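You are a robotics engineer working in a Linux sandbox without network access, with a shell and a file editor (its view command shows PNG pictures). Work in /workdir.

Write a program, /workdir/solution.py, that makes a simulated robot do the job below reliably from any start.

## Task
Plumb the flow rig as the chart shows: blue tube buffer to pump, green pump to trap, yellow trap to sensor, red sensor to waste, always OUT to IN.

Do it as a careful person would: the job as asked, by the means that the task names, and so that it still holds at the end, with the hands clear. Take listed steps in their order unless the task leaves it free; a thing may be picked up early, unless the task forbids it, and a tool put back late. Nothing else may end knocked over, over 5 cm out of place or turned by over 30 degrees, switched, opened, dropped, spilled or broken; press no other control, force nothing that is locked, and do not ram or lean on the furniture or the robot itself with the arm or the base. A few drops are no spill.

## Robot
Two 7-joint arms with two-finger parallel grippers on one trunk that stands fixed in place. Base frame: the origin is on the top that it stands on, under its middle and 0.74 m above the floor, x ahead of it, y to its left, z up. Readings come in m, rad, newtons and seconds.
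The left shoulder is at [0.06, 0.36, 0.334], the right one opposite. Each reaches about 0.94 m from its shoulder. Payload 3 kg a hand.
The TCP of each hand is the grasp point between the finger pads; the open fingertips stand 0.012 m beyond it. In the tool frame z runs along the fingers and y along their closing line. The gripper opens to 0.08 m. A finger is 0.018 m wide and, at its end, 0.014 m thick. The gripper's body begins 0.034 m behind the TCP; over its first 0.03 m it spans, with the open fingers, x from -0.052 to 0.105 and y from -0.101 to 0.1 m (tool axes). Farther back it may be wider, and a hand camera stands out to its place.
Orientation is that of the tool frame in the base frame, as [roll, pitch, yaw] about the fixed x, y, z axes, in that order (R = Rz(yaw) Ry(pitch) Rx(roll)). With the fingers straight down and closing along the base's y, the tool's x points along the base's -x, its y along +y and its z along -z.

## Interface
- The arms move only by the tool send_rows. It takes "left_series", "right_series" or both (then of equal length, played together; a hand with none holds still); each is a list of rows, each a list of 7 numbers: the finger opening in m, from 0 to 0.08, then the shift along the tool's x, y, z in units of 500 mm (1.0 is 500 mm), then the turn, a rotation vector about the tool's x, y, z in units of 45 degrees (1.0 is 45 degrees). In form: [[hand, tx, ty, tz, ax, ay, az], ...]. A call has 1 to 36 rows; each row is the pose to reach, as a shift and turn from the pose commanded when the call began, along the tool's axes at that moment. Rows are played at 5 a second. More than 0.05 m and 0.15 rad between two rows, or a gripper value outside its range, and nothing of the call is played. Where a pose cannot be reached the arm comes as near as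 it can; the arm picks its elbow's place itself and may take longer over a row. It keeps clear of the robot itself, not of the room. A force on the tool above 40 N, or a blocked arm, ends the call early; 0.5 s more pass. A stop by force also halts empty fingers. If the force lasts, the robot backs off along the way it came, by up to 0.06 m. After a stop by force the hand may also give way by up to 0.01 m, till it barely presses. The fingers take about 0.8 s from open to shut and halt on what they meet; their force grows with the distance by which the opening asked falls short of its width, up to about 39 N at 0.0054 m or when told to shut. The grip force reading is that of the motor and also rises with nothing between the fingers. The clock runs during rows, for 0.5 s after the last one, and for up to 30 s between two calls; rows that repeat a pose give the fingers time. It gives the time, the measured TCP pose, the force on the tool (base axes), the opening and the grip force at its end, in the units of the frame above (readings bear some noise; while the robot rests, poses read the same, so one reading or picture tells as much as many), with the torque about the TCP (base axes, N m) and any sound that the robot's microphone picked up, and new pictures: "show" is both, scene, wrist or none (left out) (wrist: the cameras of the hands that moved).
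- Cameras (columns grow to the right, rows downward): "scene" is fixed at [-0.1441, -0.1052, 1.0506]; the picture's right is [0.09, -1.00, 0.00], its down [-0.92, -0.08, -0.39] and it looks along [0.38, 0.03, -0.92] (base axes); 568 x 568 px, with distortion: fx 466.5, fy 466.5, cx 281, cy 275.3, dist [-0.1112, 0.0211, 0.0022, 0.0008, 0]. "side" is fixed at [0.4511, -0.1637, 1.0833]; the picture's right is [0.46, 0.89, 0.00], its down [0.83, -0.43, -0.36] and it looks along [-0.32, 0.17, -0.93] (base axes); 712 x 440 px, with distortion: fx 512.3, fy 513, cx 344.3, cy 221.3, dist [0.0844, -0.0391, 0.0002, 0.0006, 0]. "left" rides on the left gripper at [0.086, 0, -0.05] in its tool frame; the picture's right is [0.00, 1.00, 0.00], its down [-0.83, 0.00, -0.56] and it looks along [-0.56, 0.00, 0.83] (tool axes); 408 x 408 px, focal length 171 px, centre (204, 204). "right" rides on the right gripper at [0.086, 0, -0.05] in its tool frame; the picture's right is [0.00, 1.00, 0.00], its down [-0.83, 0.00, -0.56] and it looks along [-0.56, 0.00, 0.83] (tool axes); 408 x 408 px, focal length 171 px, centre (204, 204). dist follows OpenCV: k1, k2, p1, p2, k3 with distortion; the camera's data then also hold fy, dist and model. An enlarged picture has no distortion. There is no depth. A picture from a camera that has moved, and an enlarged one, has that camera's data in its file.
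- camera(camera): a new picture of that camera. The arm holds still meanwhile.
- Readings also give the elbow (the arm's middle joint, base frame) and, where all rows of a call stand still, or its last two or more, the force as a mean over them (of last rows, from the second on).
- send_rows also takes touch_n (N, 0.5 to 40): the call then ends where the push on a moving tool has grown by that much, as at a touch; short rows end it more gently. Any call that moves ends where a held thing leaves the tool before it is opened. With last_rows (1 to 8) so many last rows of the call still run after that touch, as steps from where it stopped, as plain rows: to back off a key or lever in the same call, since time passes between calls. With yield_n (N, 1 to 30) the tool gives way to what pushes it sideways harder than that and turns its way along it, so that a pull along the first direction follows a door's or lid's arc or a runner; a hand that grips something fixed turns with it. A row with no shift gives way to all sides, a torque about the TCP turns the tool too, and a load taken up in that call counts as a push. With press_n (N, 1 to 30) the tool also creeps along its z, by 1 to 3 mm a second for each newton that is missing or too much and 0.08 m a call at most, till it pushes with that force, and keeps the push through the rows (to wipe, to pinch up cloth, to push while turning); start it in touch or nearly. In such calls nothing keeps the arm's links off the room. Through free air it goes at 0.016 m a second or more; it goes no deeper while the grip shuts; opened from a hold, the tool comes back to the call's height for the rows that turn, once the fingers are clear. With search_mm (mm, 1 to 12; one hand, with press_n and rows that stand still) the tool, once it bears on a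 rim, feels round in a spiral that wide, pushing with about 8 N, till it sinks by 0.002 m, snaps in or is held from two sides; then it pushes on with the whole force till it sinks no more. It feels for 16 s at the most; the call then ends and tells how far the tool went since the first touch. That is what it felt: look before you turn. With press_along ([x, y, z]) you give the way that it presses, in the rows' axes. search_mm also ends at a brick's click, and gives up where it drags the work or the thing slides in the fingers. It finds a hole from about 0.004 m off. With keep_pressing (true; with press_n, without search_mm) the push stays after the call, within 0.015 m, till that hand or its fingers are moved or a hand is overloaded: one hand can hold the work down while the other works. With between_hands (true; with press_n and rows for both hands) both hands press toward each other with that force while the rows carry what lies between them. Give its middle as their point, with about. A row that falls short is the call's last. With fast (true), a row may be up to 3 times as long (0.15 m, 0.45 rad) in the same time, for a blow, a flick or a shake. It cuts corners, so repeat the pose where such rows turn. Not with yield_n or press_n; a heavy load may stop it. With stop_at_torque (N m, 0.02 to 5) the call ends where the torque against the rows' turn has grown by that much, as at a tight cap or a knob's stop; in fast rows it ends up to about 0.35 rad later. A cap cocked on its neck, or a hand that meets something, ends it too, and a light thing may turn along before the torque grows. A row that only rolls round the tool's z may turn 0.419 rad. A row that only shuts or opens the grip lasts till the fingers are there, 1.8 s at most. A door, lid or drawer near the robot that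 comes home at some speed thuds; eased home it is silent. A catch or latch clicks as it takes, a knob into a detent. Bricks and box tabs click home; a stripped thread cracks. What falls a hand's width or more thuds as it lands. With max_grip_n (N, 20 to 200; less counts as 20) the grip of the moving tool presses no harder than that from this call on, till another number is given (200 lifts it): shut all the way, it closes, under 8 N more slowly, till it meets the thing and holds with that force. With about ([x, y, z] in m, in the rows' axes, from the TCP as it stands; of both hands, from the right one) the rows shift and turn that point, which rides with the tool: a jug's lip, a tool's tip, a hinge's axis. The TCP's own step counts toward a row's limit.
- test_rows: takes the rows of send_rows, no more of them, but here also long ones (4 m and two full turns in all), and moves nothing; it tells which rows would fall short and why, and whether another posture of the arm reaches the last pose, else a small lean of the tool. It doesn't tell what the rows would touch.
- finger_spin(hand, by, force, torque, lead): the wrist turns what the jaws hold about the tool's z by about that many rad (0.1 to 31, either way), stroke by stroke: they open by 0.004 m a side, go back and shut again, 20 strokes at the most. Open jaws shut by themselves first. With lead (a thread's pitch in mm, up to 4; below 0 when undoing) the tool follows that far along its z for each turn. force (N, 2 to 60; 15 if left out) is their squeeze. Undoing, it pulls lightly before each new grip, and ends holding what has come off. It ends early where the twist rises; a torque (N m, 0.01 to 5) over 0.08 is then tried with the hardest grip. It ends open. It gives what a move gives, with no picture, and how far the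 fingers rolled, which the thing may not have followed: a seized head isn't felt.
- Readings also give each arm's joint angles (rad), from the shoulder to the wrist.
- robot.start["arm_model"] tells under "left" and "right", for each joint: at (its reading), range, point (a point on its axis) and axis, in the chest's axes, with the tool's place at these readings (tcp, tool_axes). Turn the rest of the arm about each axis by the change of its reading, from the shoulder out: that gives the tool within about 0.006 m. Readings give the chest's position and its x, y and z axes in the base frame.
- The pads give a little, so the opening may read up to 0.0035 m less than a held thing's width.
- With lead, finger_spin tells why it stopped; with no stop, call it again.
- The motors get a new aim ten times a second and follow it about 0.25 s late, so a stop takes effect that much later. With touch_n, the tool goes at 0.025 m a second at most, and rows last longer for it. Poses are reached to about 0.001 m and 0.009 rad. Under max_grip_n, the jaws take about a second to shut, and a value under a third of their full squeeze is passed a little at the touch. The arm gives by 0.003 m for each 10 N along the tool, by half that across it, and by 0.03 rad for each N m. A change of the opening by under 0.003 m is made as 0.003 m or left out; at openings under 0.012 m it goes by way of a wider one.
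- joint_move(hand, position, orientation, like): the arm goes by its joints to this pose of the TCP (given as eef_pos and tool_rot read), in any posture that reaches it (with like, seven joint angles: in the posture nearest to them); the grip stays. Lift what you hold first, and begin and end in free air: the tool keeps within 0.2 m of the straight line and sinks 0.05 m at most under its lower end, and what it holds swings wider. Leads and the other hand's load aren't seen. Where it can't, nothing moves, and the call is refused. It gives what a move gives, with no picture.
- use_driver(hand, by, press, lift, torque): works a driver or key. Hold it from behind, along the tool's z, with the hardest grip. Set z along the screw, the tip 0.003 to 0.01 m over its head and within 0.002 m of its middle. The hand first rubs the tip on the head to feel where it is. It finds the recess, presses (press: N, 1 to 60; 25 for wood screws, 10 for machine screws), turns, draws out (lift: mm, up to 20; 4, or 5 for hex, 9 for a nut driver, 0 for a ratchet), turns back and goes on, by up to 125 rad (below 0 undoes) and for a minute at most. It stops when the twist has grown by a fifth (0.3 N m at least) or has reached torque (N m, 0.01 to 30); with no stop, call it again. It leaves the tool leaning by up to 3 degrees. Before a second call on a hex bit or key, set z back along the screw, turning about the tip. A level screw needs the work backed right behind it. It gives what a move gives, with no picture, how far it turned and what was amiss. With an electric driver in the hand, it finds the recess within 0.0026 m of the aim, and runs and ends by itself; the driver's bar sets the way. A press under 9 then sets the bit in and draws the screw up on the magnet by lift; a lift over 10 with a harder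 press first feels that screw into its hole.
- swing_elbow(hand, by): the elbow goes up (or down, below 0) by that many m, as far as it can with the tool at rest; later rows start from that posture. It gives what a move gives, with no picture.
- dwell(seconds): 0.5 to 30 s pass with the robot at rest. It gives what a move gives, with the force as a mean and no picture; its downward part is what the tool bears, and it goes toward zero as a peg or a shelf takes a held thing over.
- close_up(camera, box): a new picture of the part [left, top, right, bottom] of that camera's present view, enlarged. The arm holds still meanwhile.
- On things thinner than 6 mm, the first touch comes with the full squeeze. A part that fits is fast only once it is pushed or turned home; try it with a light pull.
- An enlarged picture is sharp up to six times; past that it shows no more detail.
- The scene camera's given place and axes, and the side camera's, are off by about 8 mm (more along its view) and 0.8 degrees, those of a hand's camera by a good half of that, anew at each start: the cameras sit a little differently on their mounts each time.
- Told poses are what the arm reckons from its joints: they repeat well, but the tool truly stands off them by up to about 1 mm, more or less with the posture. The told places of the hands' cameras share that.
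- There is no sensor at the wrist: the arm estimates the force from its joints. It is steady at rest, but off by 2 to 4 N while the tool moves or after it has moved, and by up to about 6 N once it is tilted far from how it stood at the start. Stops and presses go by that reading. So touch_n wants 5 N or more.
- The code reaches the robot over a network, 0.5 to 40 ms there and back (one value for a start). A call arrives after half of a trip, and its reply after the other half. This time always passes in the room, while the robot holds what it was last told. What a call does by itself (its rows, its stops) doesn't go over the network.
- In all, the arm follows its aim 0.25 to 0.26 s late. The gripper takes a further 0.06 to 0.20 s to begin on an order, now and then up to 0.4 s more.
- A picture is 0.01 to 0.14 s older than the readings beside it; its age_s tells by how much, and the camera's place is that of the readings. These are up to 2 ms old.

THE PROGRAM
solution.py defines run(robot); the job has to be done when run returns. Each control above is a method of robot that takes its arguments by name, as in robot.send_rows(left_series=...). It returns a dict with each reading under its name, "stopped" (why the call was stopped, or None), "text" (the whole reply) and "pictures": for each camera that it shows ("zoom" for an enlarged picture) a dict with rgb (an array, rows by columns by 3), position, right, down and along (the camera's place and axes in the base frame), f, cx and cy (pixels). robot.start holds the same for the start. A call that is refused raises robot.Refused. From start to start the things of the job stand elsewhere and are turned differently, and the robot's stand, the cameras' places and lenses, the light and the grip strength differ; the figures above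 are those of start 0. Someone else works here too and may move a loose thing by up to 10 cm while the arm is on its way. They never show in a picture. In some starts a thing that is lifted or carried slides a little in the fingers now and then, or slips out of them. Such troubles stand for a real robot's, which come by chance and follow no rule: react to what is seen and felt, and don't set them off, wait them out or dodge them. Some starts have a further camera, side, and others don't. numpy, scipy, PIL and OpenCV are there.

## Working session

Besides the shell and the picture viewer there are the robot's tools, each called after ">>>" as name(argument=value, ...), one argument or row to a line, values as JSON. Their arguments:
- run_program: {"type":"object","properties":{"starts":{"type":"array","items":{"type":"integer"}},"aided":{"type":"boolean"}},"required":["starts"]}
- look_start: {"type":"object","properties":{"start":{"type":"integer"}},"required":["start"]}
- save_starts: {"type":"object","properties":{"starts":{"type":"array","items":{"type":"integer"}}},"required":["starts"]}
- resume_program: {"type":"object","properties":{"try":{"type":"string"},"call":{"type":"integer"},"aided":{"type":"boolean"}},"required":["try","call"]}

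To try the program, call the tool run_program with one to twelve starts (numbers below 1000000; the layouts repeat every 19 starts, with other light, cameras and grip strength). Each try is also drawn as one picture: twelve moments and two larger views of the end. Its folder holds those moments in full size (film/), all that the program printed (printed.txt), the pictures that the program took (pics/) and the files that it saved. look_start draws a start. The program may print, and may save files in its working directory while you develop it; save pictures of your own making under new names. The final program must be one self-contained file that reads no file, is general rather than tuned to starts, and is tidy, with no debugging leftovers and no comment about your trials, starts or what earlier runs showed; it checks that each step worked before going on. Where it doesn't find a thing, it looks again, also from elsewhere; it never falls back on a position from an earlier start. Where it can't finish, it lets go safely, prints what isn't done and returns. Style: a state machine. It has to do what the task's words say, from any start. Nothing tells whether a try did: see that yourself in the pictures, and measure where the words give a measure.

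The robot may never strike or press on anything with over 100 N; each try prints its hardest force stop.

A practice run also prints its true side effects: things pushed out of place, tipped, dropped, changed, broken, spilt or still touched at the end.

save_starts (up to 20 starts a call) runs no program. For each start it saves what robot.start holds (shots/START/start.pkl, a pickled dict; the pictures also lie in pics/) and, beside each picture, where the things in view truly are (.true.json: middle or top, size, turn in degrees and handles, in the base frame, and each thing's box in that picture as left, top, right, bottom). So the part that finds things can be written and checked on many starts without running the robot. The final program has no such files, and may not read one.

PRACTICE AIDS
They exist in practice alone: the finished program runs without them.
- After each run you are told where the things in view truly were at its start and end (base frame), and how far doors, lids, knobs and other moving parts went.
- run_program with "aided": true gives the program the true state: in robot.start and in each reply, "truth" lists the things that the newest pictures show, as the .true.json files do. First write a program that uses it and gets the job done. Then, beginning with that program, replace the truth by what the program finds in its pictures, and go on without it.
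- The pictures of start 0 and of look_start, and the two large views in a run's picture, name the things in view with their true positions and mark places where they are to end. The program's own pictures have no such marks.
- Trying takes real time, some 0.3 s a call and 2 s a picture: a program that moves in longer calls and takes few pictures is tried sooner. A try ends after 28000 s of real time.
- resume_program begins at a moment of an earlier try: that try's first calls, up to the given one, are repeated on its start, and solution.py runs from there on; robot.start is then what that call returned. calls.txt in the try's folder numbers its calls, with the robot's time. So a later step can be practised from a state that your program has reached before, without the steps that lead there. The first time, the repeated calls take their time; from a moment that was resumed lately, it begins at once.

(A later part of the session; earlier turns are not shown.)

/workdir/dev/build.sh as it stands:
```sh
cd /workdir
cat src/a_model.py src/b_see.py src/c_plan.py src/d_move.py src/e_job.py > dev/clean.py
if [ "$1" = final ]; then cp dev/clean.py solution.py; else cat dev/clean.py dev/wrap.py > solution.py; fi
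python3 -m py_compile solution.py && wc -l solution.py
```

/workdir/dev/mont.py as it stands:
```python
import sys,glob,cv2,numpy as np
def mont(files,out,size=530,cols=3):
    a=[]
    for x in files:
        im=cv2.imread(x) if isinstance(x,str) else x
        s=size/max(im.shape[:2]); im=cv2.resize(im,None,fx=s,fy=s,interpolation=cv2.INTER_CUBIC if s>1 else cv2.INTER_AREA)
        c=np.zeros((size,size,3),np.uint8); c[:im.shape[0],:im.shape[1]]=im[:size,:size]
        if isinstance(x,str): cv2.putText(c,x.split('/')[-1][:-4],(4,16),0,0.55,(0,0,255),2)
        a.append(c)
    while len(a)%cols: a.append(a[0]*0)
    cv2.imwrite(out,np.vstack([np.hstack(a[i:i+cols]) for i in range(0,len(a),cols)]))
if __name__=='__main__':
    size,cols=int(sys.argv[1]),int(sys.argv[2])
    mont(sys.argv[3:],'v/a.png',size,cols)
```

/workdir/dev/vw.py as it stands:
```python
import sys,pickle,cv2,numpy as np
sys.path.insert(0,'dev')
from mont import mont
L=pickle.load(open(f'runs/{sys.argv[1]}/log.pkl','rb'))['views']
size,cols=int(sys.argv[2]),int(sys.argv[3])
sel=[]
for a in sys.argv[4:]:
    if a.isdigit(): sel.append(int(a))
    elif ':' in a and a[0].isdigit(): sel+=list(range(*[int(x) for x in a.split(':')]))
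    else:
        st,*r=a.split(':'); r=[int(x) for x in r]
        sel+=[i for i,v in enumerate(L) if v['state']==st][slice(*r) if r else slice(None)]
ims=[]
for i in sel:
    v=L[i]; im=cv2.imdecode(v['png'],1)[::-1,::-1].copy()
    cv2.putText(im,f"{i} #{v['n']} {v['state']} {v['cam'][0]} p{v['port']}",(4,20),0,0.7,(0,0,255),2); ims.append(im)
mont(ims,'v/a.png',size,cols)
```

>>> resume_program(
  try="021_start24",
  call=264,
)

```text
start 24: the program ran to its end; ended at 211 s after 6 calls; force stops 0; side effects: none; picture: runs/023_start24/film.png
truly, at the start (base frame, m): yellow tube middle [0.088, 0.118, 0.004]; yellow connector middle [0.179, 0.173, 0.007], turned -73.0 degrees; yellow connector middle [0.195, 0.126, 0.007], turned -73.0 degrees; red tube middle [0.162, 0.117, 0.003]; red connector middle [0.242, 0.188, 0.007], turned -62.0 degrees; red connector middle [0.265, 0.143, 0.007], turned -62.0 degrees; blue tube middle [0.111, -0.078, 0.003]; blue connector middle [0.216, -0.059, 0.007], turned -94.0 degrees; blue connector middle [0.213, -0.109, 0.007], turned -94.0 degrees; green tube middle [0.058, -0.185, 0.003]; green connector middle [0.145, -0.123, 0.007], turned -68.0 degrees; green connector middle [0.164, -0.169, 0.007], turned -68.0 degrees; plumbing chart middle [0.532, -0.051, 0.133], turned -91.0 degrees
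truly, at the end (base frame, m): yellow tube middle [0.088, 0.12, 0.004]; yellow connector middle [0.179, 0.173, 0.007], turned -73.0 degrees; yellow connector middle [0.196, 0.127, 0.007], turned -76.0 degrees; red tube middle [0.162, 0.117, 0.003]; red connector middle [0.242, 0.188, 0.007], turned -62.0 degrees; red connector middle [0.265, 0.143, 0.007], turned -62.0 degrees; blue tube middle [0.179, 0.126, 0.027]; blue connector middle [0.269, 0.224, 0.047], turned -90.0 degrees; blue connector middle [0.269, 0.026, 0.047], turned -90.0 degrees; green tube middle [0.099, -0.01, 0.003]; green connector middle [0.205, 0.001, 0.007], turned -95.0 degrees; green connector middle [0.197, -0.057, 0.007], turned -106.0 degrees; plumbing chart middle [0.532, -0.051, 0.133], turned -91.0 degrees
[ 0.2067 -0.0009  0.0745] [0.641, 0.574, 0.557, 2.133, 2.861, -0.576, -1.772]
[0.2056 0.0813 0.3045] [-0.391, 0.471, 1.71, 2.142, 2.876, -0.565, -1.78] ight_elbow: [0.2141, -0.335, 0.621]
right joints allow a turn about the tool's z of: [3.84, -1.92]
chest position: [0.0, 0.0001, 0.3341]
chest axes: [[1.0, 0.0, 0.0], [0.0, 1.0, 0.0], [0.0, 0.0, 1.0]]
[0.2497 0.0204 0.2897] [1.185, -0.319, -0.073, 2.529, -0.033, 0.929, 1.134] False
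```

```bash
cd /workdir && sh dev/build.sh
```

```text
1624 solution.py
```

>>> run_program(
  starts=[30,31,32,33,34,35,36,37],
  aided=true,
)

```text
start 30: the program ran to its end; ended at 1201 s after 1151 calls; force stops 0; side effects: rig blue tube b is still touched; picture: runs/024_start30/film.png
truly, at the start (base frame, m): yellow tube middle [0.096, 0.152, 0.005]; yellow connector middle [0.165, 0.233, 0.007], turned -54.0 degrees; yellow connector middle [0.194, 0.194, 0.007], turned -53.0 degrees; red tube middle [0.105, 0.141, 0.005]; red connector middle [0.204, 0.102, 0.007], turned -126.0 degrees; red connector middle [0.174, 0.059, 0.007], turned -125.0 degrees; blue tube middle [0.058, -0.087, 0.004]; blue connector middle [0.14, -0.018, 0.007], turned -63.0 degrees; blue connector middle [0.162, -0.063, 0.007], turned -63.0 degrees; green tube middle [0.14, -0.117, 0.003]; green connector middle [0.246, -0.13, 0.007], turned -110.0 degrees; green connector middle [0.229, -0.177, 0.007], turned -110.0 degrees; plumbing chart middle [0.508, -0.004, 0.133], turned -91.0 degrees
truly, at the end (base frame, m): yellow tube middle [0.196, -0.009, 0.036]; yellow connector middle [0.268, 0.085, 0.047], turned -86.0 degrees; yellow connector middle [0.268, -0.086, 0.047], turned -89.0 degrees; red tube middle [0.198, -0.112, 0.037]; red connector middle [0.269, -0.224, 0.047], turned 91.0 degrees; red connector middle [0.258, -0.029, 0.007], turned 50.0 degrees; blue tube middle [0.209, 0.081, 0.039]; blue connector middle [0.267, 0.223, 0.047], turned -85.0 degrees; blue connector middle [0.267, 0.026, 0.047], turned -90.0 degrees; green tube middle [0.195, 0.018, 0.04]; green connector middle [0.268, 0.137, 0.047], turned -88.0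 degrees; green connector middle [0.269, -0.026, 0.047], turned -90.0 degrees; plumbing chart middle [0.508, -0.004, 0.133], turned -91.0 degrees
lay_out: the tube is caught
aim: the connector slipped out
DEV LIMIT
0:svtLvtP 1:svtPR 2:svtLsvtP 3:svtP 4:svtP 5:svtP 6:svsvtL!svtP!svsvsvsvsvsvtLsvsvsvsvsvsvsvssvsvsvsvsvsvsvsvsvsvsvsvsvsvsvtsvtLsII 7:svtLvtLvtPsvsvtsvsvtLsvsvtP

start 31: the program ran to its end; ended at 861 s after 786 calls; force stops 0; side effects: none; picture: runs/024_start31/film.png
truly, at the start (base frame, m): yellow tube middle [0.109, 0.169, 0.003]; yellow connector middle [0.215, 0.185, 0.007], turned -95.0 degrees; yellow connector middle [0.21, 0.135, 0.007], turned -95.0 degrees; red tube middle [0.14, 0.003, 0.003]; red connector middle [0.217, 0.077, 0.007], turned -60.0 degrees; red connector middle [0.242, 0.033, 0.007], turned -60.0 degrees; blue tube middle [0.079, -0.122, 0.003]; blue connector middle [0.154, -0.046, 0.007], turned -58.0 degrees; blue connector middle [0.18, -0.088, 0.007], turned -58.0 degrees; green tube middle [0.135, -0.218, 0.003]; green connector middle [0.24, -0.234, 0.007], turned -112.0 degrees; green connector middle [0.221, -0.281, 0.007], turned -112.0 degrees; plumbing chart middle [0.514, 0.0, 0.133], turned -87.0 degrees
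truly, at the end (base frame, m): yellow tube middle [0.232, -0.037, 0.053]; yellow connector middle [0.268, -0.086, 0.046], turned -90.0 degrees; yellow connector middle [0.269, 0.085, 0.047], turned -88.0 degrees; red tube middle [0.169, -0.185, 0.025]; red connector middle [0.269, -0.138, 0.047], turned -90.0 degrees; red connector middle [0.269, -0.224, 0.047], turned -90.0 degrees; blue tube middle [0.179, 0.128, 0.027]; blue connector middle [0.269, 0.224, 0.047], turned -89.0 degrees; blue connector middle [0.269, 0.026, 0.047], turned -91.0 degrees; green tube middle [0.175, 0.041, 0.038]; green connector middle [0.269, 0.138, 0.047], turned -89.0 degrees; green connector middle [0.269, -0.026, 0.046], turned -90.0 degrees
All four tubes are plugged in.
0:svtLvtP 1:svtLvtPRI 2:svtPsvtPRI 3:svtPsvtPP 4:svtsvtLsIsvtLsvtP 5:svtPsvtP 6:svtPPLvtP 7:svtLsvtLvtP

start 32: the program ran to its end; ended at 649 s after 636 calls; force stops 0; side effects: none; picture: runs/024_start32/film.png
truly, at the start (base frame, m): yellow tube middle [0.151, 0.178, 0.003]; yellow connector middle [0.254, 0.206, 0.007], turned -88.0 degrees; yellow connector middle [0.255, 0.156, 0.007], turned -88.0 degrees; red tube middle [0.149, 0.007, 0.003]; red connector middle [0.229, 0.076, 0.007], turned -69.0 degrees; red connector middle [0.257, 0.026, 0.007], turned -66.0 degrees; blue tube middle [0.142, -0.011, 0.006]; blue connector middle [0.25, -0.016, 0.007], turned -104.0 degrees; blue connector middle [0.233, -0.063, 0.007], turned -105.0 degrees; green tube middle [0.084, -0.134, 0.003]; green connector middle [0.188, -0.158, 0.007], turned -117.0 degrees; green connector middle [0.166, -0.203, 0.007], turned -117.0 degrees; plumbing chart middle [0.528, -0.038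, 0.133], turned -91.0 degrees
truly, at the end (base frame, m): yellow tube middle [0.176, 0.0, 0.026]; yellow connector middle [0.269, 0.086, 0.047], turned -90.0 degrees; yellow connector middle [0.269, -0.086, 0.047], turned -91.0 degrees; red tube middle [0.17, -0.178, 0.026]; red connector middle [0.269, -0.138, 0.047], turned -91.0 degrees; red connector middle [0.269, -0.224, 0.047], turned -90.0 degrees; blue tube middle [0.18, 0.127, 0.025]; blue connector middle [0.269, 0.224, 0.047], turned -90.0 degrees; blue connector middle [0.269, 0.026, 0.047], turned -90.0 degrees; green tube middle [0.185, 0.03, 0.023]; green connector middle [0.269, 0.138, 0.047], turned -90.0 degrees; green connector middle [0.269, -0.026, 0.047], turned -90.0 degrees
lay_out: the tube is caught
All four tubes are plugged in.
0:svtP 1:svtLsvtP 2:svtLvtPR 3:svtPR 4:svtP 5:svsvtLsvtPRI 6:svtLsvtPI 7:svsvtL!svtP

start 33: the program ran to its end; ended at 1019 s after 4820 calls; force stops 0; side effects: none; picture: runs/024_start33/film.png
truly, at the start (base frame, m): yellow tube middle [0.08, 0.19, 0.004]; yellow connector middle [0.175, 0.243, 0.007], turned -72.0 degrees; yellow connector middle [0.182, 0.199, 0.007], turned -70.0 degrees; red tube middle [0.123, 0.137, 0.004]; red connector middle [0.223, 0.161, 0.007], turned -95.0 degrees; red connector middle [0.23, 0.109, 0.007], turned -91.0 degrees; blue tube middle [0.067, -0.118, 0.003]; blue connector middle [0.151, -0.053, 0.007], turned -66.0 degrees; blue connector middle [0.171, -0.099, 0.007], turned -66.0 degrees; green tube middle [0.137, -0.152, 0.003]; green connector middle [0.239, -0.11, 0.007], turned -95.0 degrees; green connector middle [0.235, -0.16, 0.007], turned -95.0 degrees; plumbing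 chart middle [0.507, -0.003, 0.133], turned -91.0 degrees
truly, at the end (base frame, m): yellow tube middle [0.186, 0.023, 0.031]; yellow connector middle [0.269, 0.086, 0.047], turned -90.0 degrees; yellow connector middle [0.269, -0.086, 0.047], turned -90.0 degrees; red tube middle [0.17, -0.173, 0.026]; red connector middle [0.269, -0.138, 0.047], turned -90.0 degrees; red connector middle [0.269, -0.224, 0.047], turned -90.0 degrees; blue tube middle [0.192, 0.097, 0.029]; blue connector middle [0.269, 0.224, 0.047], turned -89.0 degrees; blue connector middle [0.269, 0.025, 0.047], turned -88.0 degrees; green tube middle [0.176, 0.044, 0.027]; green connector middle [0.269, 0.138, 0.047], turned -90.0 degrees; green connector middle [0.269, -0.026, 0.047], turned -91.0 degrees
hover: the hand doesn't get over the connector
All four tubes are plugged in.
0:svtLvtP 1:svtP 2:svtLsvtLvtP 3:sv!svtP 4:svsvsvsvsvsvsvsvsvsvsvsvsvsvsvsvssvtP 5:svsvsvsvsvsvsvsvsvsvsvsvsvsvsvsvssvtLsvtPI 6:svtLsvtP 7:svtLsvtP

start 34: the program ran to its end; ended at 1200 s after 1180 calls; force stops 1, the hardest at 40 N; side effects: none; picture: runs/024_start34/film.png
truly, at the start (base frame, m): yellow tube middle [0.134, 0.146, 0.005]; yellow connector middle [0.229, 0.199, 0.007], turned -73.0 degrees; yellow connector middle [0.238, 0.149, 0.007], turned -74.0 degrees; red tube middle [0.099, 0.075, 0.004]; red connector middle [0.2, 0.053, 0.007], turned -118.0 degrees; red connector middle [0.185, 0.009, 0.007], turned -115.0 degrees; blue tube middle [0.121, -0.09, 0.003]; blue connector middle [0.228, -0.082, 0.007], turned -99.0 degrees; blue connector middle [0.22, -0.132, 0.007], turned -99.0 degrees; green tube middle [0.009, -0.2, 0.003]; green connector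 middle [0.096, -0.139, 0.007], turned -69.0 degrees; green connector middle [0.114, -0.186, 0.007], turned -69.0 degrees; plumbing chart middle [0.526, 0.012, 0.133], turned -89.0 degrees
truly, at the end (base frame, m): yellow tube middle [0.183, 0.038, 0.03]; yellow connector middle [0.269, -0.086, 0.047], turned -91.0 degrees; yellow connector middle [0.246, 0.168, 0.007], turned 127.0 degrees; red tube middle [0.17, -0.172, 0.025]; red connector middle [0.268, -0.138, 0.048], turned -88.0 degrees; red connector middle [0.269, -0.224, 0.047], turned -90.0 degrees; blue tube middle [0.203, 0.127, 0.018]; blue connector middle [0.268, 0.224, 0.047], turned -90.0 degrees; blue connector middle [0.206, 0.05, 0.007], turned 88.0 degrees; green tube middle [0.175, 0.058, 0.023]; green connector middle [0.268, 0.137, 0.047], turned -88.0 degrees; green connector middle [0.269, -0.026, 0.047], turned -91.0 degrees; plumbing chart middle [0.526, 0.012, 0.133], turned -89.0 degrees
DEV LIMIT
0:svtP 1:svtLsvsvsvsvsvsvsvsvsvsvsvsvsvsvsvssvsvsvsvsvsvsvsvsvsvtLsvtLsvtLsvtLsvtLsv 2:svtP 3:svtLvtP 4:svsvtsvsvsvsvsvsvsvsvsvsvsvsvsvsvs 5:svtP 6:svtsvtLsvtP 7:svtP

start 35: the program ran to its end; ended at 1201 s after 6828 calls; force stops 0; side effects: rig yellow tube b is still touched; rig blue tube is still touched; picture: runs/024_start35/film.png
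truly, at the start (base frame, m): yellow tube middle [0.077, 0.197, 0.004]; yellow connector middle [0.174, 0.243, 0.007], turned -77.0 degrees; yellow connector middle [0.181, 0.2, 0.007], turned -75.0 degrees; red tube middle [0.144, 0.163, 0.003]; red connector middle [0.25, 0.175, 0.007], turned -96.0 degrees; red connector middle [0.244, 0.126, 0.007], turned -97.0 degrees; blue tube middle [0.117, 0.069, 0.003]; blue connector middle [0.223, 0.057, 0.007], turned -110.0 degrees; blue connector middle [0.206, 0.01, 0.007], turned -110.0 degrees; green tube middle [0.137, -0.192, 0.003]; green connector middle [0.243, -0.196, 0.007], turned -106.0 degrees; green connector middle [0.23, -0.244, 0.007], turned -106.0 degrees; plumbing chart middle [0.517, 0.011, 0.133], turned -86.0 degrees
truly, at the end (base frame, m): yellow tube middle [0.079, 0.205, 0.01]; yellow connector middle [0.174, 0.243, 0.007], turned -79.0 degrees; yellow connector middle [0.186, 0.198, 0.031], turned -96.0 degrees; red tube middle [0.241, -0.132, 0.06]; red connector middle [0.267, -0.225, 0.046], turned -86.0 degrees; red connector middle [0.269, -0.137, 0.047], turned -92.0 degrees; blue tube middle [0.18, 0.114, 0.032]; blue connector middle [0.269, 0.223, 0.047], turned -88.0 degrees; blue connector middle [0.269, 0.026, 0.047], turned -90.0 degrees; green tube middle [0.21, 0.009, 0.039]; green connector middle [0.267, 0.137, 0.048], turned -87.0 degrees; green connector middle [0.269, -0.027, 0.047], turned -88.0 degrees; plumbing chart middle [0.517, 0.011, 0.133], turned -86.0 degrees
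carry: stopped in row 12 (left hand): the arm was blocked (arm near the robot's body); the commanded pose is now the measured one
DEV LIMIT
0:svtP 1:svtP 2:svtP 3:svtP 4:svsvsvsvsvsvsvsvsvsvsvsvsvsvsvsvssvsvsvsvsvsvsvsvsvsvsvsvsvsvsvsvs 5:svsvsvsvsvsvsvsvsvsvsvsvsvsvsvsvssvt 6:svtLsvtP 7:svtLsvt!LsvtP

start 36: the program ran to its end; ended at 713 s after 822 calls; force stops 0; side effects: none; picture: runs/024_start36/film.png
truly, at the start (base frame, m): yellow tube middle [0.062, 0.147, 0.003]; yellow connector middle [0.135, 0.224, 0.007], turned -57.0 degrees; yellow connector middle [0.162, 0.182, 0.007], turned -57.0 degrees; red tube middle [0.156, 0.076, 0.003]; red connector middle [0.262, 0.062, 0.007], turned -111.0 degrees; red connector middle [0.244, 0.015, 0.007], turned -111.0 degrees; blue tube middle [0.154, -0.076, 0.003]; blue connector middle [0.25, -0.03, 0.007], turned -78.0 degrees; blue connector middle [0.26, -0.079, 0.007], turned -78.0 degrees; green tube middle [0.076, -0.188, 0.003]; green connector middle [0.162, -0.125, 0.007], turned -67.0 degrees; green connector middle [0.181, -0.171, 0.007], turned -67.0 degrees; plumbing chart middle [0.512, -0.054, 0.133], turned -90.0 degrees
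truly, at the end (base frame, m): yellow tube middle [0.178, 0.012, 0.026]; yellow connector middle [0.269, 0.086, 0.047], turned -90.0 degrees; yellow connector middle [0.269, -0.086, 0.047], turned -90.0 degrees; red tube middle [0.17, -0.174, 0.026]; red connector middle [0.269, -0.138, 0.047], turned -90.0 degrees; red connector middle [0.269, -0.224, 0.047], turned -90.0 degrees; blue tube middle [0.18, 0.126, 0.026]; blue connector middle [0.269, 0.224, 0.047], turned -89.0 degrees; blue connector middle [0.269, 0.026, 0.047], turned -90.0 degrees; green tube middle [0.176, 0.042, 0.027]; green connector middle [0.268, 0.138, 0.047], turned -88.0 degrees; green connector middle [0.269, -0.026, 0.047], turned -90.0 degrees
lay_out: the connector slipped out
carry: the tube is caught
inspect: the hand doesn't come up
All four tubes are plugged in.
0:svtP 1:svtLsvtPsvtLsvtPI 2:svtP 3:svtP 4:svsvtLsvtP 5:svsvtL!svtP 6:svtLsvtPI 7:svt!sI!svtLsvtP

start 37: the program ran to its end; ended at 684 s after 579 calls; force stops 0; side effects: none; picture: runs/024_start37/film.png
truly, at the start (base frame, m): yellow tube middle [0.019, 0.139, 0.003]; yellow connector middle [0.117, 0.181, 0.007], turned -80.0 degrees; yellow connector middle [0.125, 0.132, 0.007], turned -80.0 degrees; red tube middle [0.145, 0.04, 0.003]; red connector middle [0.222, 0.113, 0.007], turned -60.0 degrees; red connector middle [0.247, 0.07, 0.007], turned -60.0 degrees; blue tube middle [0.076, -0.116, 0.004]; blue connector middle [0.146, -0.036, 0.006], turned -55.0 degrees; blue connector middle [0.175, -0.077, 0.007], turned -55.0 degrees; green tube middle [0.107, -0.163, 0.004]; green connector middle [0.207, -0.201, 0.007], turned -124.0 degrees; green connector middle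 [0.179, -0.242, 0.007], turned -124.0 degrees; plumbing chart middle [0.517, -0.01, 0.133], turned -93.0 degrees
truly, at the end (base frame, m): yellow tube middle [0.176, -0.006, 0.026]; yellow connector middle [0.269, 0.086, 0.047], turned -89.0 degrees; yellow connector middle [0.269, -0.086, 0.047], turned -90.0 degrees; red tube middle [0.174, -0.158, 0.044]; red connector middle [0.269, -0.224, 0.047], turned 92.0 degrees; red connector middle [0.269, -0.138, 0.047], turned 90.0 degrees; blue tube middle [0.185, 0.104, 0.026]; blue connector middle [0.268, 0.223, 0.047], turned -86.0 degrees; blue connector middle [0.269, 0.026, 0.047], turned -88.0 degrees; green tube middle [0.202, 0.047, 0.03]; green connector middle [0.269, -0.026, 0.047], turned -90.0 degrees; green connector middle [0.269, 0.138, 0.047], turned -89.0 degrees
All four tubes are plugged in.
0:svtLvtP 1:svtP 2:svtLsvsvtLsvtLsvtP 3:svtP 4:svtP 5:svtLvtP 6:svtLsvtPI 7:svtLsvtsvtLvtLvtP
```

```bash
cd /workdir; python3 dev/sum.py 024_start30 | cut -c1-220 | head -40; python3 dev/sum.py 024_start34 | cut -c1-220 | awk 'NR<14 || NR>45'
```

```text
#40 b:BUFFO r v11 c(162,-63,7 h26 p-3 q93) c(141,-18,6 h26 p0 q93) G(y26 t-15 s-7 $1.8) w11.8 L(212,29,18 y-0 t-5)
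#62 b:BUFFO r v15 c(221,28,6 h-2 p0 q94) c(192,-68,6 h-25 p0 q92) G(y-2 t26 s-7 $0.5 plug) w11.8 aim19 P <snap@84>
#92 b:PUMPI r v21 c(187,-7,6 h-65 p0 q91) G(y-45 t13 s-7 $0.9 plug) w11.8 w11.8 aim25 P <snap@119>
#127 g:TRAPI r v27 c(229,-177,6 h-22 p0 q92) c(247,-130,6 h-21 p0 q92) G(y-11 t22 s-7 $0.3 plug) w11.6 w11.5 aim31 P <snap@167>
#175 g:PUMPO r v33 c(208,-68,6 h-58 p0 q89) G(y-28 t26 s5 $3.6) w11.9 w11.9 L(211,-30,43 y-0 t16)(211,-30,18 y-1 t16)
#205 g:PUMPO r v38 c(210,-30,6 h-44 p0 q89) G(y-24 t18 s-7 $0.6 plug) w11.6 w11.6 aim42 P <snap@229>
#237 y:SENSI r v44 c(167,233,6 h36 p0 q94) c(196,194,6 h36 p0 q81) G(y36 t22 s-7 $0.9 plug side14,-19) w11.9 w11.9 aim48 P <snap@261>
#270 y:TRAPO r v50 c(185,230,6 h72 p0 q93) G(y72 t26 s-11 $1.5 plug) w11.5 w11.5 aim54 P <snap@330>
#342 r:WASTI l v56 c(192,-60,6 h-69 p0 q90) c(269,-7,6 h-46 p0 q85) G(y-39 t22 s-1 $4.2 side-5,-19) w11.9 w11.9 L(219,-134,41 y-0 t22)(218,-136,17 y-0 t22)
#366 r:WASTI l v60 c(211,-128,6 h-54 p0 q90) G(y-24 t7 s-7 $2.7) w11.6 w11.6 L(213,-180,41 y-0 t7)(212,-180,16 y0 t7)
#390 r:WASTI l v64 c(193,-163,6 h-47 p0 q89) G(y-27 t26 s-7 $1.1 plug) w11.8 w11.8 aim68 P <snap@414>
#419 r:SENSO l v70 c(269,14,9 h-44 p-16 q83) G(y-19 t13 s-57 $8.8 side2,6)
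#437 r:SENSO l v75 c(269,14,9 h-44 p-16 q83) G(y-9 t13 s-57 $8.7 side10,11) w2.7 w2.7 L(170,-82,76 y-3 t6)(166,-89,75 y-2 t6)(165,-94,76 y-2 t6)(164,-96,76 y-2 t6)(162,-99,76 y-2 t5)(162,-102,76 y-2 t5)(160,-105,28 y-1 t
#470 r:SENSO l v80 c(223,-100,36 h-3 p14 q86) G(y-3 t22 s-7 $6.1 plug) w11.1 w11.1 aim84 P !the connector slipped out [RECOVER]
#500 r:SENSO l v86 c(248,-120,15 h-179 p38 q82)
#516 r:SENSO r v90 c(247,-120,16 h176 p38 q78)
#532 r:SENSO l v94 c(247,-120,16 h-179 p37 q81)
#548 r:SENSO r v98 c(247,-120,16 h176 p38 q77)
#564 r:SENSO l v102 c(248,-120,15 h-179 p37 q83)
#580 r:SENSO r v106 c(248,-120,15 h174 p37 q81) G(y-6 t22 s5 $4.9) w11.8 w11.8 L(235,-118,28 y-6 t22)
#611 r:SENSO l v111 c(242,-105,15 h-174 p38 q83)
#627 r:SENSO r v115 c(242,-106,15 h-179 p37 q80)
#643 r:SENSO l v119 c(242,-106,16 h-176 p37 q81)
#659 r:SENSO r v123 c(242,-106,16 h-179 p37 q79)
#675 r:SENSO l v127 c(242,-105,15 h-173 p38 q83)
#691 r:SENSO r v131 c(242,-106,16 h-180 p37 q80)
#707 r:SENSO l v135 c(242,-105,15 h-175 p38 q83)
#719 r:SENSO l v139 c(242,-106,15 h-175 p38 q82)
#735 r:SENSO r v143 c(242,-106,15 h-179 p37 q79)
#751 r:SENSO l v147 c(242,-105,15 h-175 p38 q82)
#767 r:SENSO r v151 c(242,-106,15 h-178 p36 q79)
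#783 r:SENSO l v155 c(242,-105,15 h-175 p38 q82)
#799 r:SENSO r v159 c(242,-106,15 h-179 p36 q79)
#815 r:SENSO l v163 c(242,-105,15 h-175 p38 q82)
#831 r:SENSO r v167 c(242,-106,15 h-179 p37 q79)
#847 r:SENSO l v171 c(242,-105,15 h-175 p38 q83)
#863 r:SENSO r v175 c(242,-106,16 h-180 p37 q79)
#879 r:SENSO l v179 c(245,-105,14 h4 p-36 q89) G(y14 t13 s-16 $5.7 side3,-12) moved[-3.0, -0.0]q0.67
#895 r:SENSO l v184 c(242,-105,15 h-175 p38 q82)

#40 b:BUFFO r v11 c(220,-131,6 h-10 p0 q93) c(228,-81,6 h-10 p0 q93) G(y-10 t26 s-7 $0.1 plug) w11.5 aim15 P <snap@62>
#70 b:PUMPI r v17 c(176,-8,7 h-67 p-5 q90) G(y83 t30 s-1 $6.6) w11.5 w11.5 L(206,104,42 y-30 t26)(205,105,17 y-30 t25)
#127 b:PUMPI r v22 c(218,89,6 h-112 p0 q91)
#143 b:PUMPI l v26 c(217,88,6 h-112 p0 q90)
#159 b:PUMPI r v30 c(218,89,6 h-112 p0 q91)
#175 b:PUMPI l v34 c(217,88,6 h-112 p0 q90)
#191 b:PUMPI r v38 c(218,88,6 h-112 p0 q91)
#207 b:PUMPI l v42 c(218,88,6 h-112 p0 q90)
#223 b:PUMPI r v46 c(218,89,6 h-112 p0 q90)
#239 b:PUMPI l v50 c(217,88,6 h-112 p0 q89)
#255 b:PUMPI r v54 c(218,89,6 h-112 p0 q91)
#271 b:PUMPI l v58 c(218,88,6 h-112 p0 q90)
#913 b:PUMPI l v203 c(267,177,7 h-41 p-3 q87)
#929 b:PUMPI r v207 c(268,178,6 h-44 p0 q89)
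#945 b:PUMPI l v211 c(267,177,7 h-40 p-3 q89)
#961 b:PUMPI r v215 c(268,178,6 h-44 p0 q88)
#977 b:PUMPI l v219 c(267,177,7 h-40 p-3 q89)
#993 b:PUMPI r v223 c(268,178,6 h-44 p0 q89)
#1009 b:PUMPI l v227 c(267,176,7 h-40 p-3 q88) G(y0 t13 s-45 $18.3 side0,-24) w2.2 w2.2 L(162,45,52 y0 t3)(162,45,27 y-0 t3)
#1044 b:PUMPI l v232 c(210,80,16 h-118 p-42 q91) G(y32 t18 s-7 $3.9) w11.5 w11.5 L(181,66,46 y-135 t-14)(182,67,21 y-135 t-14)
#1086 b:PUMPI l v237 c(184,82,7 h142 p3 q85) G(y-5 t13 s-33 $6.4) w2.2 w2.2 L(161,28,40 y-150 t3)(160,27,16 y-150 t3)
#1115 b:PUMPI l v242 c(212,74,6 h-149 p0 q89) G(y31 t22 s-7 $3.5) w11.5 w11.5 L(226,28,42 y-15 t22)(226,28,16 y-15 t22)
#1145 b:PUMPI l v247 c(217,43,6 h-173 p0 q91) G(y7 t22 s-7 $3.2) w11.5 w11.5 L(212,42,41 y-15 t22)(212,43,16 y-16 t22)
#1178 b:PUMPI l
```

```bash
cd /workdir && python3 dev/vw.py 024_start34 420 4 10 16 17 20 21 22 203 232 && cp v/a.png v/b.png;  python3 dev/vw.py 024_start30 420 4 55 56 60 64 70 80 84 86
```

```text
(no output)
```

View /workdir/v/b.png

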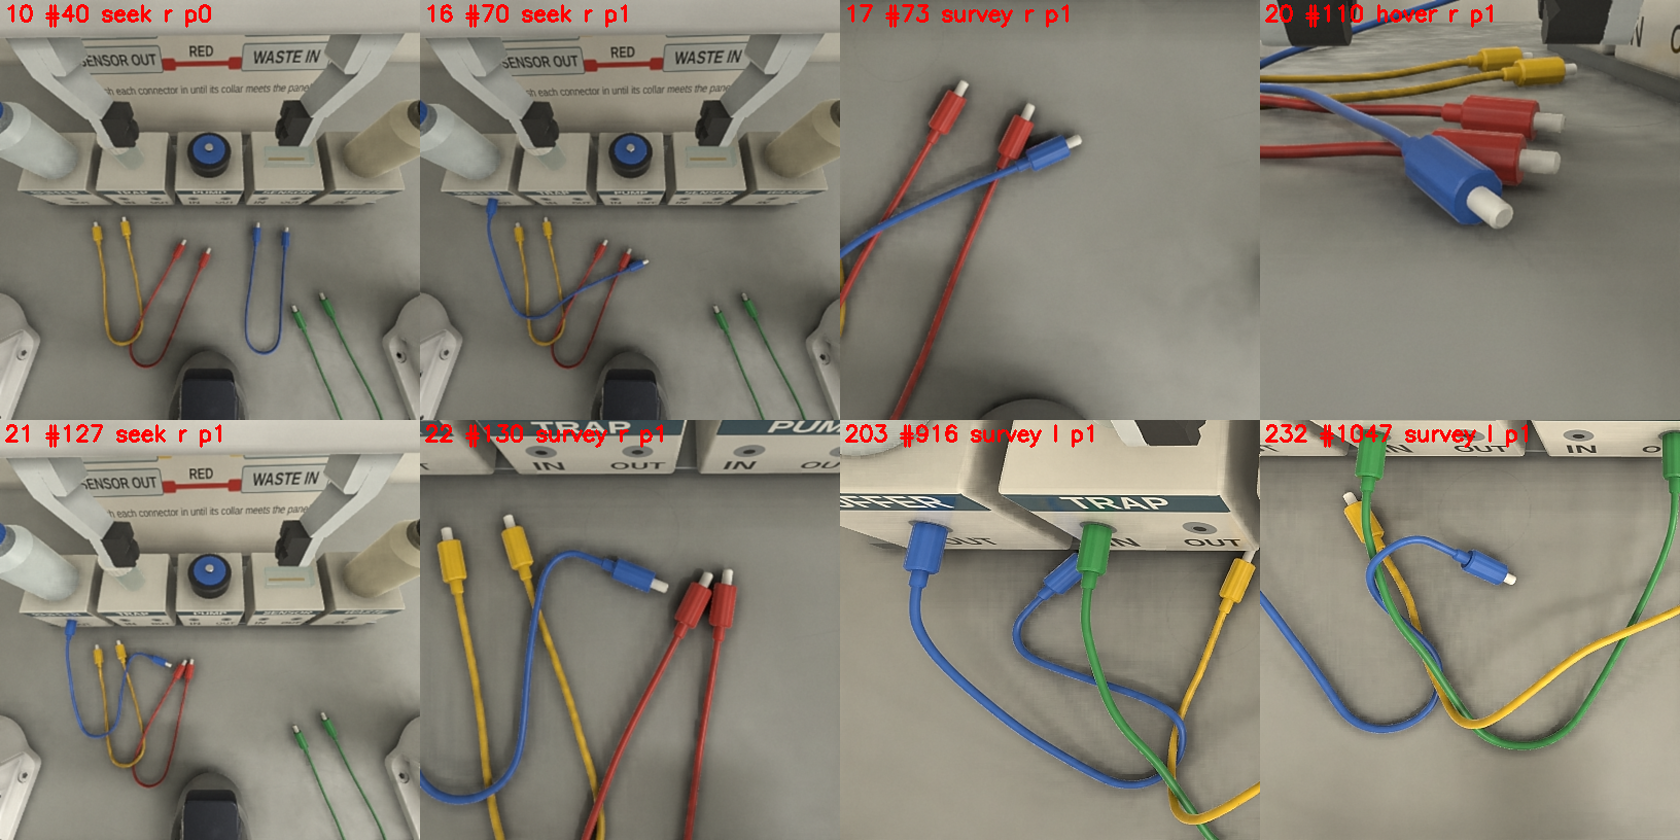

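View /workdir/v/a.png

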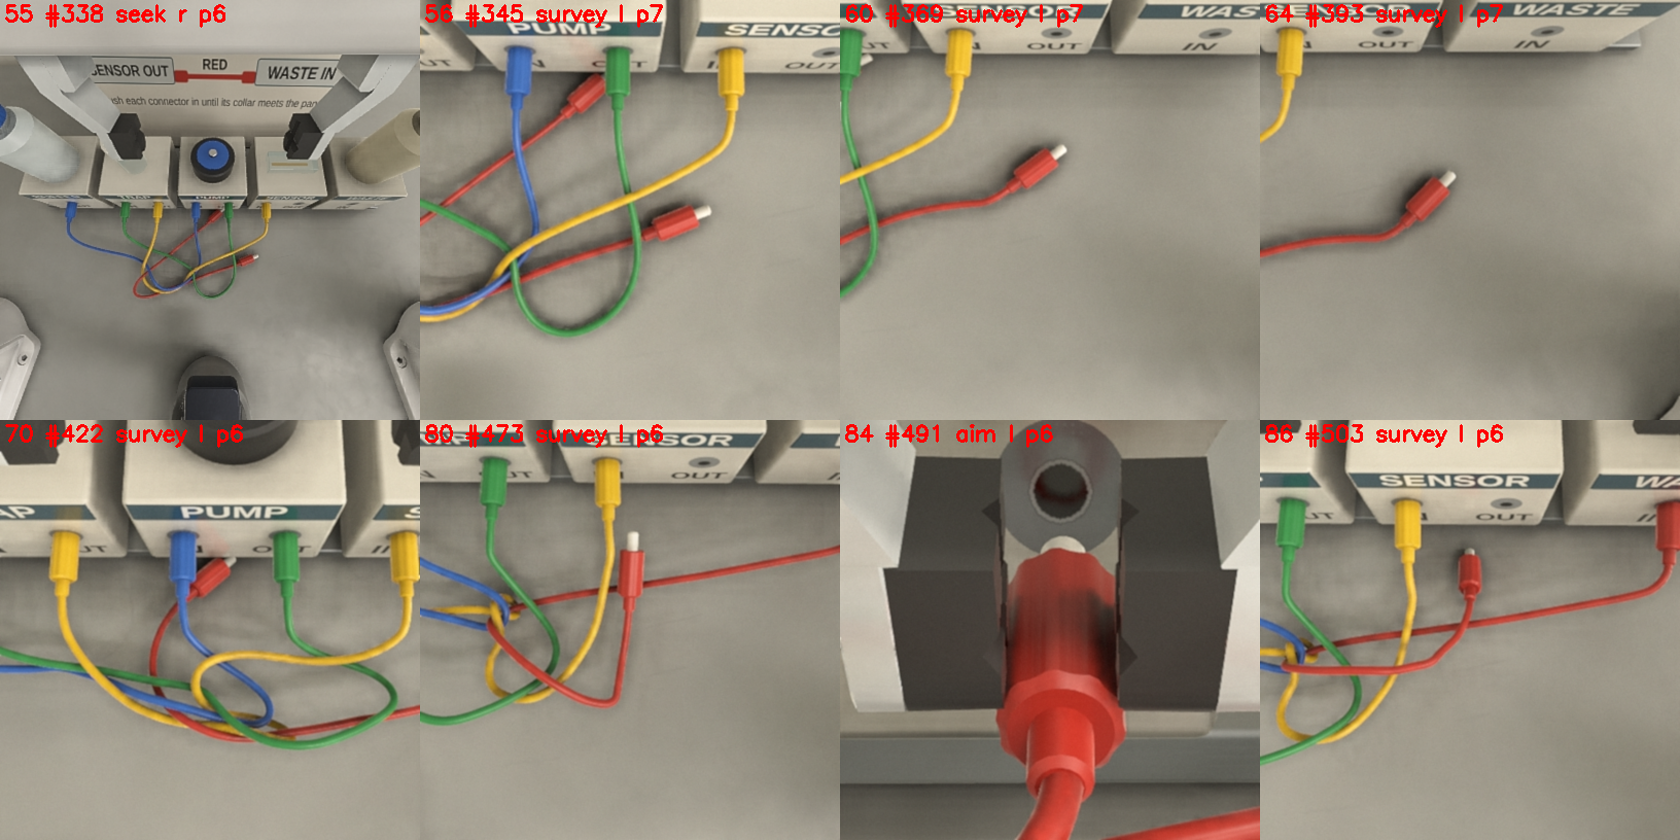

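```bash
cd /workdir && cat dev/ld.py; python3 dev/g.py 024_start34 17 22; awk '/#76 /,/#111 /' runs/024_start34/dev.txt | cut -c1-170 | head -50;  awk '/#130 /,/#145 /' runs/024_start34/dev.txt | cut -c1-170
```

```text
import sys,pickle,time,glob; sys.path.insert(0,'dev')
exec(open('src/a_model.py').read()+open('src/b_see.py').read()+open('src/c_plan.py').read()+open('src/d_move.py').read())
from mont import mont
np.set_printoptions(precision=1,suppress=True,linewidth=190)
def load(run): return pickle.load(open(f'runs/{run}/log.pkl','rb'))['views']
def mk(v,mount=None):
    return View(dict(v,rgb=cv2.imdecode(v['png'],1)[...,::-1]),v['axes'],v['mount'] if mount is None else mount,v['white'])
def true_conns(v,colour=None):
    out=[]
    for t in v['truth'] or []:
        if t['name']==(colour or v['colour'])+' connector':
            out.append(Connector(np.array(t['centre']),attitude(t['yaw']+90,t['tilt']-90)[:,0]))
    return out
def bgr(V): return (V.rgb[...,::-1]*255).clip(0,255).astype(np.uint8).copy()
def draw(im,V,c,col):
    px=grid(np.arange(408.),np.arange(408.)).reshape(-1,2)
    m=(outline_distance(V,c,px)<0).reshape(408,408).T.astype(np.uint8)
    cv2.drawContours(im,cv2.findContours(m,cv2.RETR_LIST,cv2.CHAIN_APPROX_NONE)[0],-1,col,1)
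17 blue tube in PUMP IN [ 0.176 -0.008  0.007] -67 -5 712 0.3
     -0.007 [ 0.174 -0.002  0.017] yaw -67 tilt 18 cost 6.85 side [0. 0.] strain 0.83 True
     -0.007 [ 0.174 -0.002  0.015] yaw -67 tilt 13 cost 6.87 side [0. 0.] strain 0.81 True
     0.005 [ 0.178 -0.013  0.016] yaw -77 tilt 26 cost 4.32 side [0. 0.] strain 1.06 False
     0.005 [ 0.178 -0.013  0.016] yaw -77 tilt 30 cost 4.41 side [0. 0.] strain 1.06 False
     -0.069 [0.151 0.056 0.016] yaw -98 tilt 13 cost 7.0 side [0. 0.] strain 1.58 False
     -0.057 [0.156 0.045 0.016] yaw -99 tilt -15 cost 7.0 side [0. 0.] strain 1.65 False
22 blue tube in PUMP IN [0.218 0.089 0.006] -112 0 0 0.1
    #76 view 18
    #78 85.8 send r  p [0.2048 0.08   0.1598] [ 0.  -6.1  0.1] F [0.4, -1.3, 0.0] w 0.0799 q [ 1.3  0.1 -0.   2.5  0.2  0.6  1.1] ey -0.263 
    #79 view 19
  conn [ 0.1763 -0.0084  0.0073] -67 -5 0.9
  true [0.269, 0.224, 0.047] 0.0 0
  true [0.176, -0.009, 0.008] -69.0 -6
  cpu 2.2
CHOOSE_GRIP blue tube in PUMP IN right
      test no:  row 1, 2, 3 (row 1: the arm would meet the robot's body; short by 0.024 m and 0.297 rad; another post
      test no:  row 2, 3, 4 (row 2: the arm would meet the robot's body; short by 0.014 m and 0.367 rad; another post
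      test no:  row 2, 3, 4 (row 2: the arm would meet the robot's body; short by 0.011 m and 0.262 rad; another post
      test no:  row 1, 2, 3 (row 1: the arm would meet the robot's body; short by 0.028 m and 0.367 rad; another post
      test no:  row 2, 3, 4 (row 2: the arm would meet the robot's body; short by 0.016 m and 0.419 rad; another post
      test no:  row 2, 3, 4 (row 2: the arm would meet the robot's body; short by 0.013 m and 0.332 rad; another post
      test no:  row 1, 2, 3 (row 1: the arm would meet the robot's body; short by 0.03 m and 0.436 rad; another postu
      test no:  row 2, 3, 4 (row 2: the arm would meet the robot's body; short by 0.016 m and 0.506 rad; another post
      test no:  row 2, 3, 4 (row 2: the arm would meet the robot's body; short by 0.013 m and 0.401 rad; another post
      test no:  row 1, 2, 3 (row 1: the arm would meet the robot's body; short by 0.026 m and 0.279 rad; another post
      test no:  row 2, 3, 4 (row 2: the arm would meet the robot's body; short by 0.017 m and 0.384 rad; another post
      test no:  row 2, 3, 4 (row 2: the arm would meet the robot's body; short by 0.012 m and 0.279 rad; another post
      test no:  row 1, 2, 3 (row 1: the arm would meet the robot's body; short by 0.021 m and 0.227 rad; another post
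      test no:  row 2, 3, 4 (row 2: the arm would meet the robot's body; short by 0.014 m and 0.314 rad; another post
      test no:  row 2, 3, 4 (row 2: the arm would meet the robot's body; short by 0.01 m and 0.209 rad; another postu
      test no:  row 1, 2, 3 (row 1: the arm would meet the robot's body; short by 0.027 m and 0.401 rad; another post
      test no:  row 2, 3, 4 (row 2: the arm would meet the robot's body; short by 0.015 m and 0.454 rad; another post
      test no:  row 2, 3, 4 (row 2: the arm would meet the robot's body; short by 0.012 m and 0.367 rad; another post
      test no:  row 1, 2, 3 (row 1: the arm would meet the robot's body; short by 0.016 m and 0.157 rad; another post
      test no:  row 2, 3, 4 (row 2: the arm would meet the robot's body; short by 0.011 m and 0.227 rad; another post
      test no:  row 2, 3, 4 (row 2: the arm would meet the robot's body; short by 0.007 m and 0.157 rad; another post
      test no:  row 1, 2, 3 (row 1: the arm would meet the robot's body; short by 0.024 m and 0.349 rad; another post
      test no:  row 2, 3, 4 (row 2: the arm would meet the robot's body; short by 0.013 m and 0.401 rad; another post
      test no:  row 2, 3, 4 (row 2: the arm would meet the robot's body; short by 0.01 m and 0.297 rad; another postu
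      test no:  row 1, 2, 3 (row 1: the arm would meet the robot's body; short by 0.013 m and 0.14 rad; another postu
      test no:  row 2, 3, 4 (row 2: the arm would meet the robot's body; short by 0.006 m and 0.122 rad; another post
      test no:  row 2, 3, 4 (row 2: the arm would meet the robot's body; short by 0.004 m and 0.087 rad; another post
  grip [ 0.1759 -0.0075  0.0164] [83. 30.  0.] spot -0.001 open 0.033 cost 6.6  side [0. 0.]
HOVER blue tube in PUMP IN right
    #109 94.7 send r  p [ 0.173  -0.0267  0.0511] [82.4 30.1  0.1] F [0.6, 1.9, 0.8] w 0.0337 q [-0.3  0.7  1.1  2.7 -2.6  0.4  1.6] ey -0.368 
    #110 view 20
      fit blue [-1.6  1.6  0.2] -1.5 0.79
TAKE blue tube in PUMP IN right
    #111 97.1 send r ['touch_n'] p [ 0.1759 -0.0083  0.0167] [82.3 30.1  0.1] F [0.0, 0.4, -0.1] w 0.0337 q [-0.2  0.9  1.   2.7 -2.6  0.5  1.6] ey -0.3601 
    #130 view 22
    #132 125.6 send r  p [0.2047 0.0102 0.1603] [-0.  -6.1  0.1] F [0.0, -0.3, 0.4] w 0.0795 q [ 1.3 -0.1 -0.1  2.7  0.2  0.6  1. ] ey -0.3161 
    #133 view 23
    #135 127.4 send r  p [0.2046 0.1691 0.1593] [ 0.  -5.7 -0.1] F [-0.5, -2.4, 0.6] w 0.0795 q [ 1.4  0.3 -0.1  2.2  0.2  0.7  1.1] ey -0.2009 
    #136 view 24
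  conn [0.2183 0.0887 0.0065] -112 0 0.91
  true [0.269, 0.224, 0.047] 0.0 0
  true [0.218, 0.088, 0.007] -112.0 0
CHOOSE_GRIP blue tube in PUMP IN right
SEEK blue tube in PUMP IN right
    #138 130.7 send r  p [0.2601 0.0997 0.2404] [ -0.  -20.1   0. ] F [-0.3, -0.1, -1.8] w 0.0795 q [ 1.2  0.1 -0.1  2.2  0.4  1.1  0.9] ey -0.267 
    #139 view 25
    #141 132.5 send r  p [0.2506 0.0201 0.2894] [-0.1 -0.2  0. ] F [-0.1, 0.9, -0.3] w 0.0795 q [ 1.2 -0.3 -0.1  2.5 -0.   0.9  1.1] ey -0.3811 
    #142 134.6 join r  p [ 0.5196 -0.2204  0.5502] [ 0.1 -0.   0.3] F [0.7, 0.1, -0.5] w 0.0795 q [ 0.9 -0.3 -0.5  1.8 -0.1  1.6  0.4] ey -0.397 
    #143 136.6 join l  p [ 0.2503 -0.0201  0.2901] [-0.   0.1  0.1] F [1.7, -0.2, -0.3] w 0.0799 q [ 1.1 -0.3 -0.   2.5 -0.   0.9  1.1] ey 0.378 
  target [0.219  0.0892 0.0063]
SURVEY blue tube in PUMP IN left
    #145 138.1 send l  p [ 0.2594 -0.0002  0.1803] [  0.2 -20.1  -0.2] F [0.5, 1.1, 0.5] w 0.0799 q [ 1.1 -0.  -0.1  2.5  0.4  0.9  0.7] ey 0.3051 
```

```bash
cd /workdir && python3 dev/sum.py 024_start35 | cut -c1-200 | head -9; grep 'test no' runs/024_start35/dev.txt | sed 's/short by.*//; s/row [0-9]*//g' | sort | uniq -c | sort -rn | head; python3 dev/g.py 024_start35 35
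```

```text
#40 b:BUFFO r v11 c(223,57,6 h-20 p0 q94) c(206,10,6 h-20 p0 q93) G(y-20 t26 s-7 $0.2 plug) w11.5 aim15 P <snap@62>
#70 b:PUMPI r v17 c(205,26,6 h-56 p0 q91) G(y-36 t18 s-7 $0.6 plug) w11.8 w11.8 aim21 P <snap@94>
#106 g:TRAPI l v23 c(231,-244,6 h-16 p0 q92) c(245,-196,6 h-16 p0 q92) G(y-16 t22 s-7 $0.0 plug) w11.5 w11.5 aim27 P <snap@130>
#136 g:PUMPO l v29 c(194,-63,6 h-61 p0 q92) G(y-31 t26 s-7 $1.7 plug) w11.8 w11.8 aim33 P <snap@160>
#172 y:SENSI r v35 c(175,243,6 h13 p0 q94) c(182,200,7 h17 p-4 q84)
#304 y:SENSI r v39 c(175,243,6 h13 p0 q94) c(182,200,7 h17 p-5 q84)
#436 y:SENSI r v43 c(175,243,6 h13 p0 q94) c(182,200,7 h17 p-5 q84)
#568 y:SENSI r v47 c(175,243,6 h13 p0 q94) c(181,200,7 h17 p-5 q84)
   3892       test no:  , 3, 4 (: the arm would meet the robot's body; 
   1946       test no:  , 2, 3 (: the arm would meet the robot's body; 
     23       test no:  (: the arm would meet the robot's body; 
     14       test no:  , 3 (: the arm would meet the robot's body; 
      8       test no:  , 2 (: the arm would meet the robot's body; 
      5       test no: , 3 (: the arm would meet the robot's body; 
      4       test no: , 3, 4 (: the arm would meet the robot's body; 
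      3       test no: , 2 (: the arm would meet the robot's body; 
      2       test no: , 4, 5, 6 (: the arm would meet the robot's body; 
      2       test no: , 4 (: the arm would meet the robot's body; 
35 yellow tube in SENSOR IN [0.175 0.243 0.006] 13 0 593 0.3
     -0.007 [0.168 0.241 0.015] yaw 13 tilt 13 cost 0.0 side [0. 0.] strain 0.0 True
     -0.007 [0.168 0.241 0.015] yaw 13 tilt 7 cost 0.02 side [0. 0.] strain 0.0 True
     -0.007 [0.168 0.241 0.013] yaw 13 tilt 0 cost 1.52 side [0. 0.] strain 0.0 False
     -0.011 [0.165 0.24  0.013] yaw 13 tilt 0 cost 1.61 side [0. 0.] strain 0.0 False
     -0.033 [0.143 0.235 0.013] yaw 15 tilt 0 cost 4.2 side [0. 0.] strain 0.0 False
     -0.033 [0.143 0.235 0.015] yaw 15 tilt -15 cost 4.26 side [0. 0.] strain 0.0 False
35 yellow tube in SENSOR IN [0.182 0.2   0.007] 17 -4 527 0.4
     -0.007 [0.175 0.198 0.015] yaw 17 tilt 13 cost 6.84 side [-6.888 22.99 ] strain 0.0 True
     -0.007 [0.175 0.198 0.017] yaw 17 tilt 7 cost 6.86 side [-6.888 22.99 ] strain 0.0 True
     -0.011 [0.171 0.197 0.015] yaw -3 tilt 13 cost 8.67 side [-23.96    1.391] strain 0.0 False
     -0.011 [0.171 0.197 0.017] yaw -3 tilt 7 cost 8.69 side [-23.96    1.391] strain 0.0 False
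     -0.129 [0.058 0.165 0.016] yaw 16 tilt -28 cost 5.75 side [0. 0.] strain 0.0 False
     -0.129 [0.058 0.165 0.015] yaw 16 tilt -15 cost 5.79 side [0. 0.] strain 0.09 False
```

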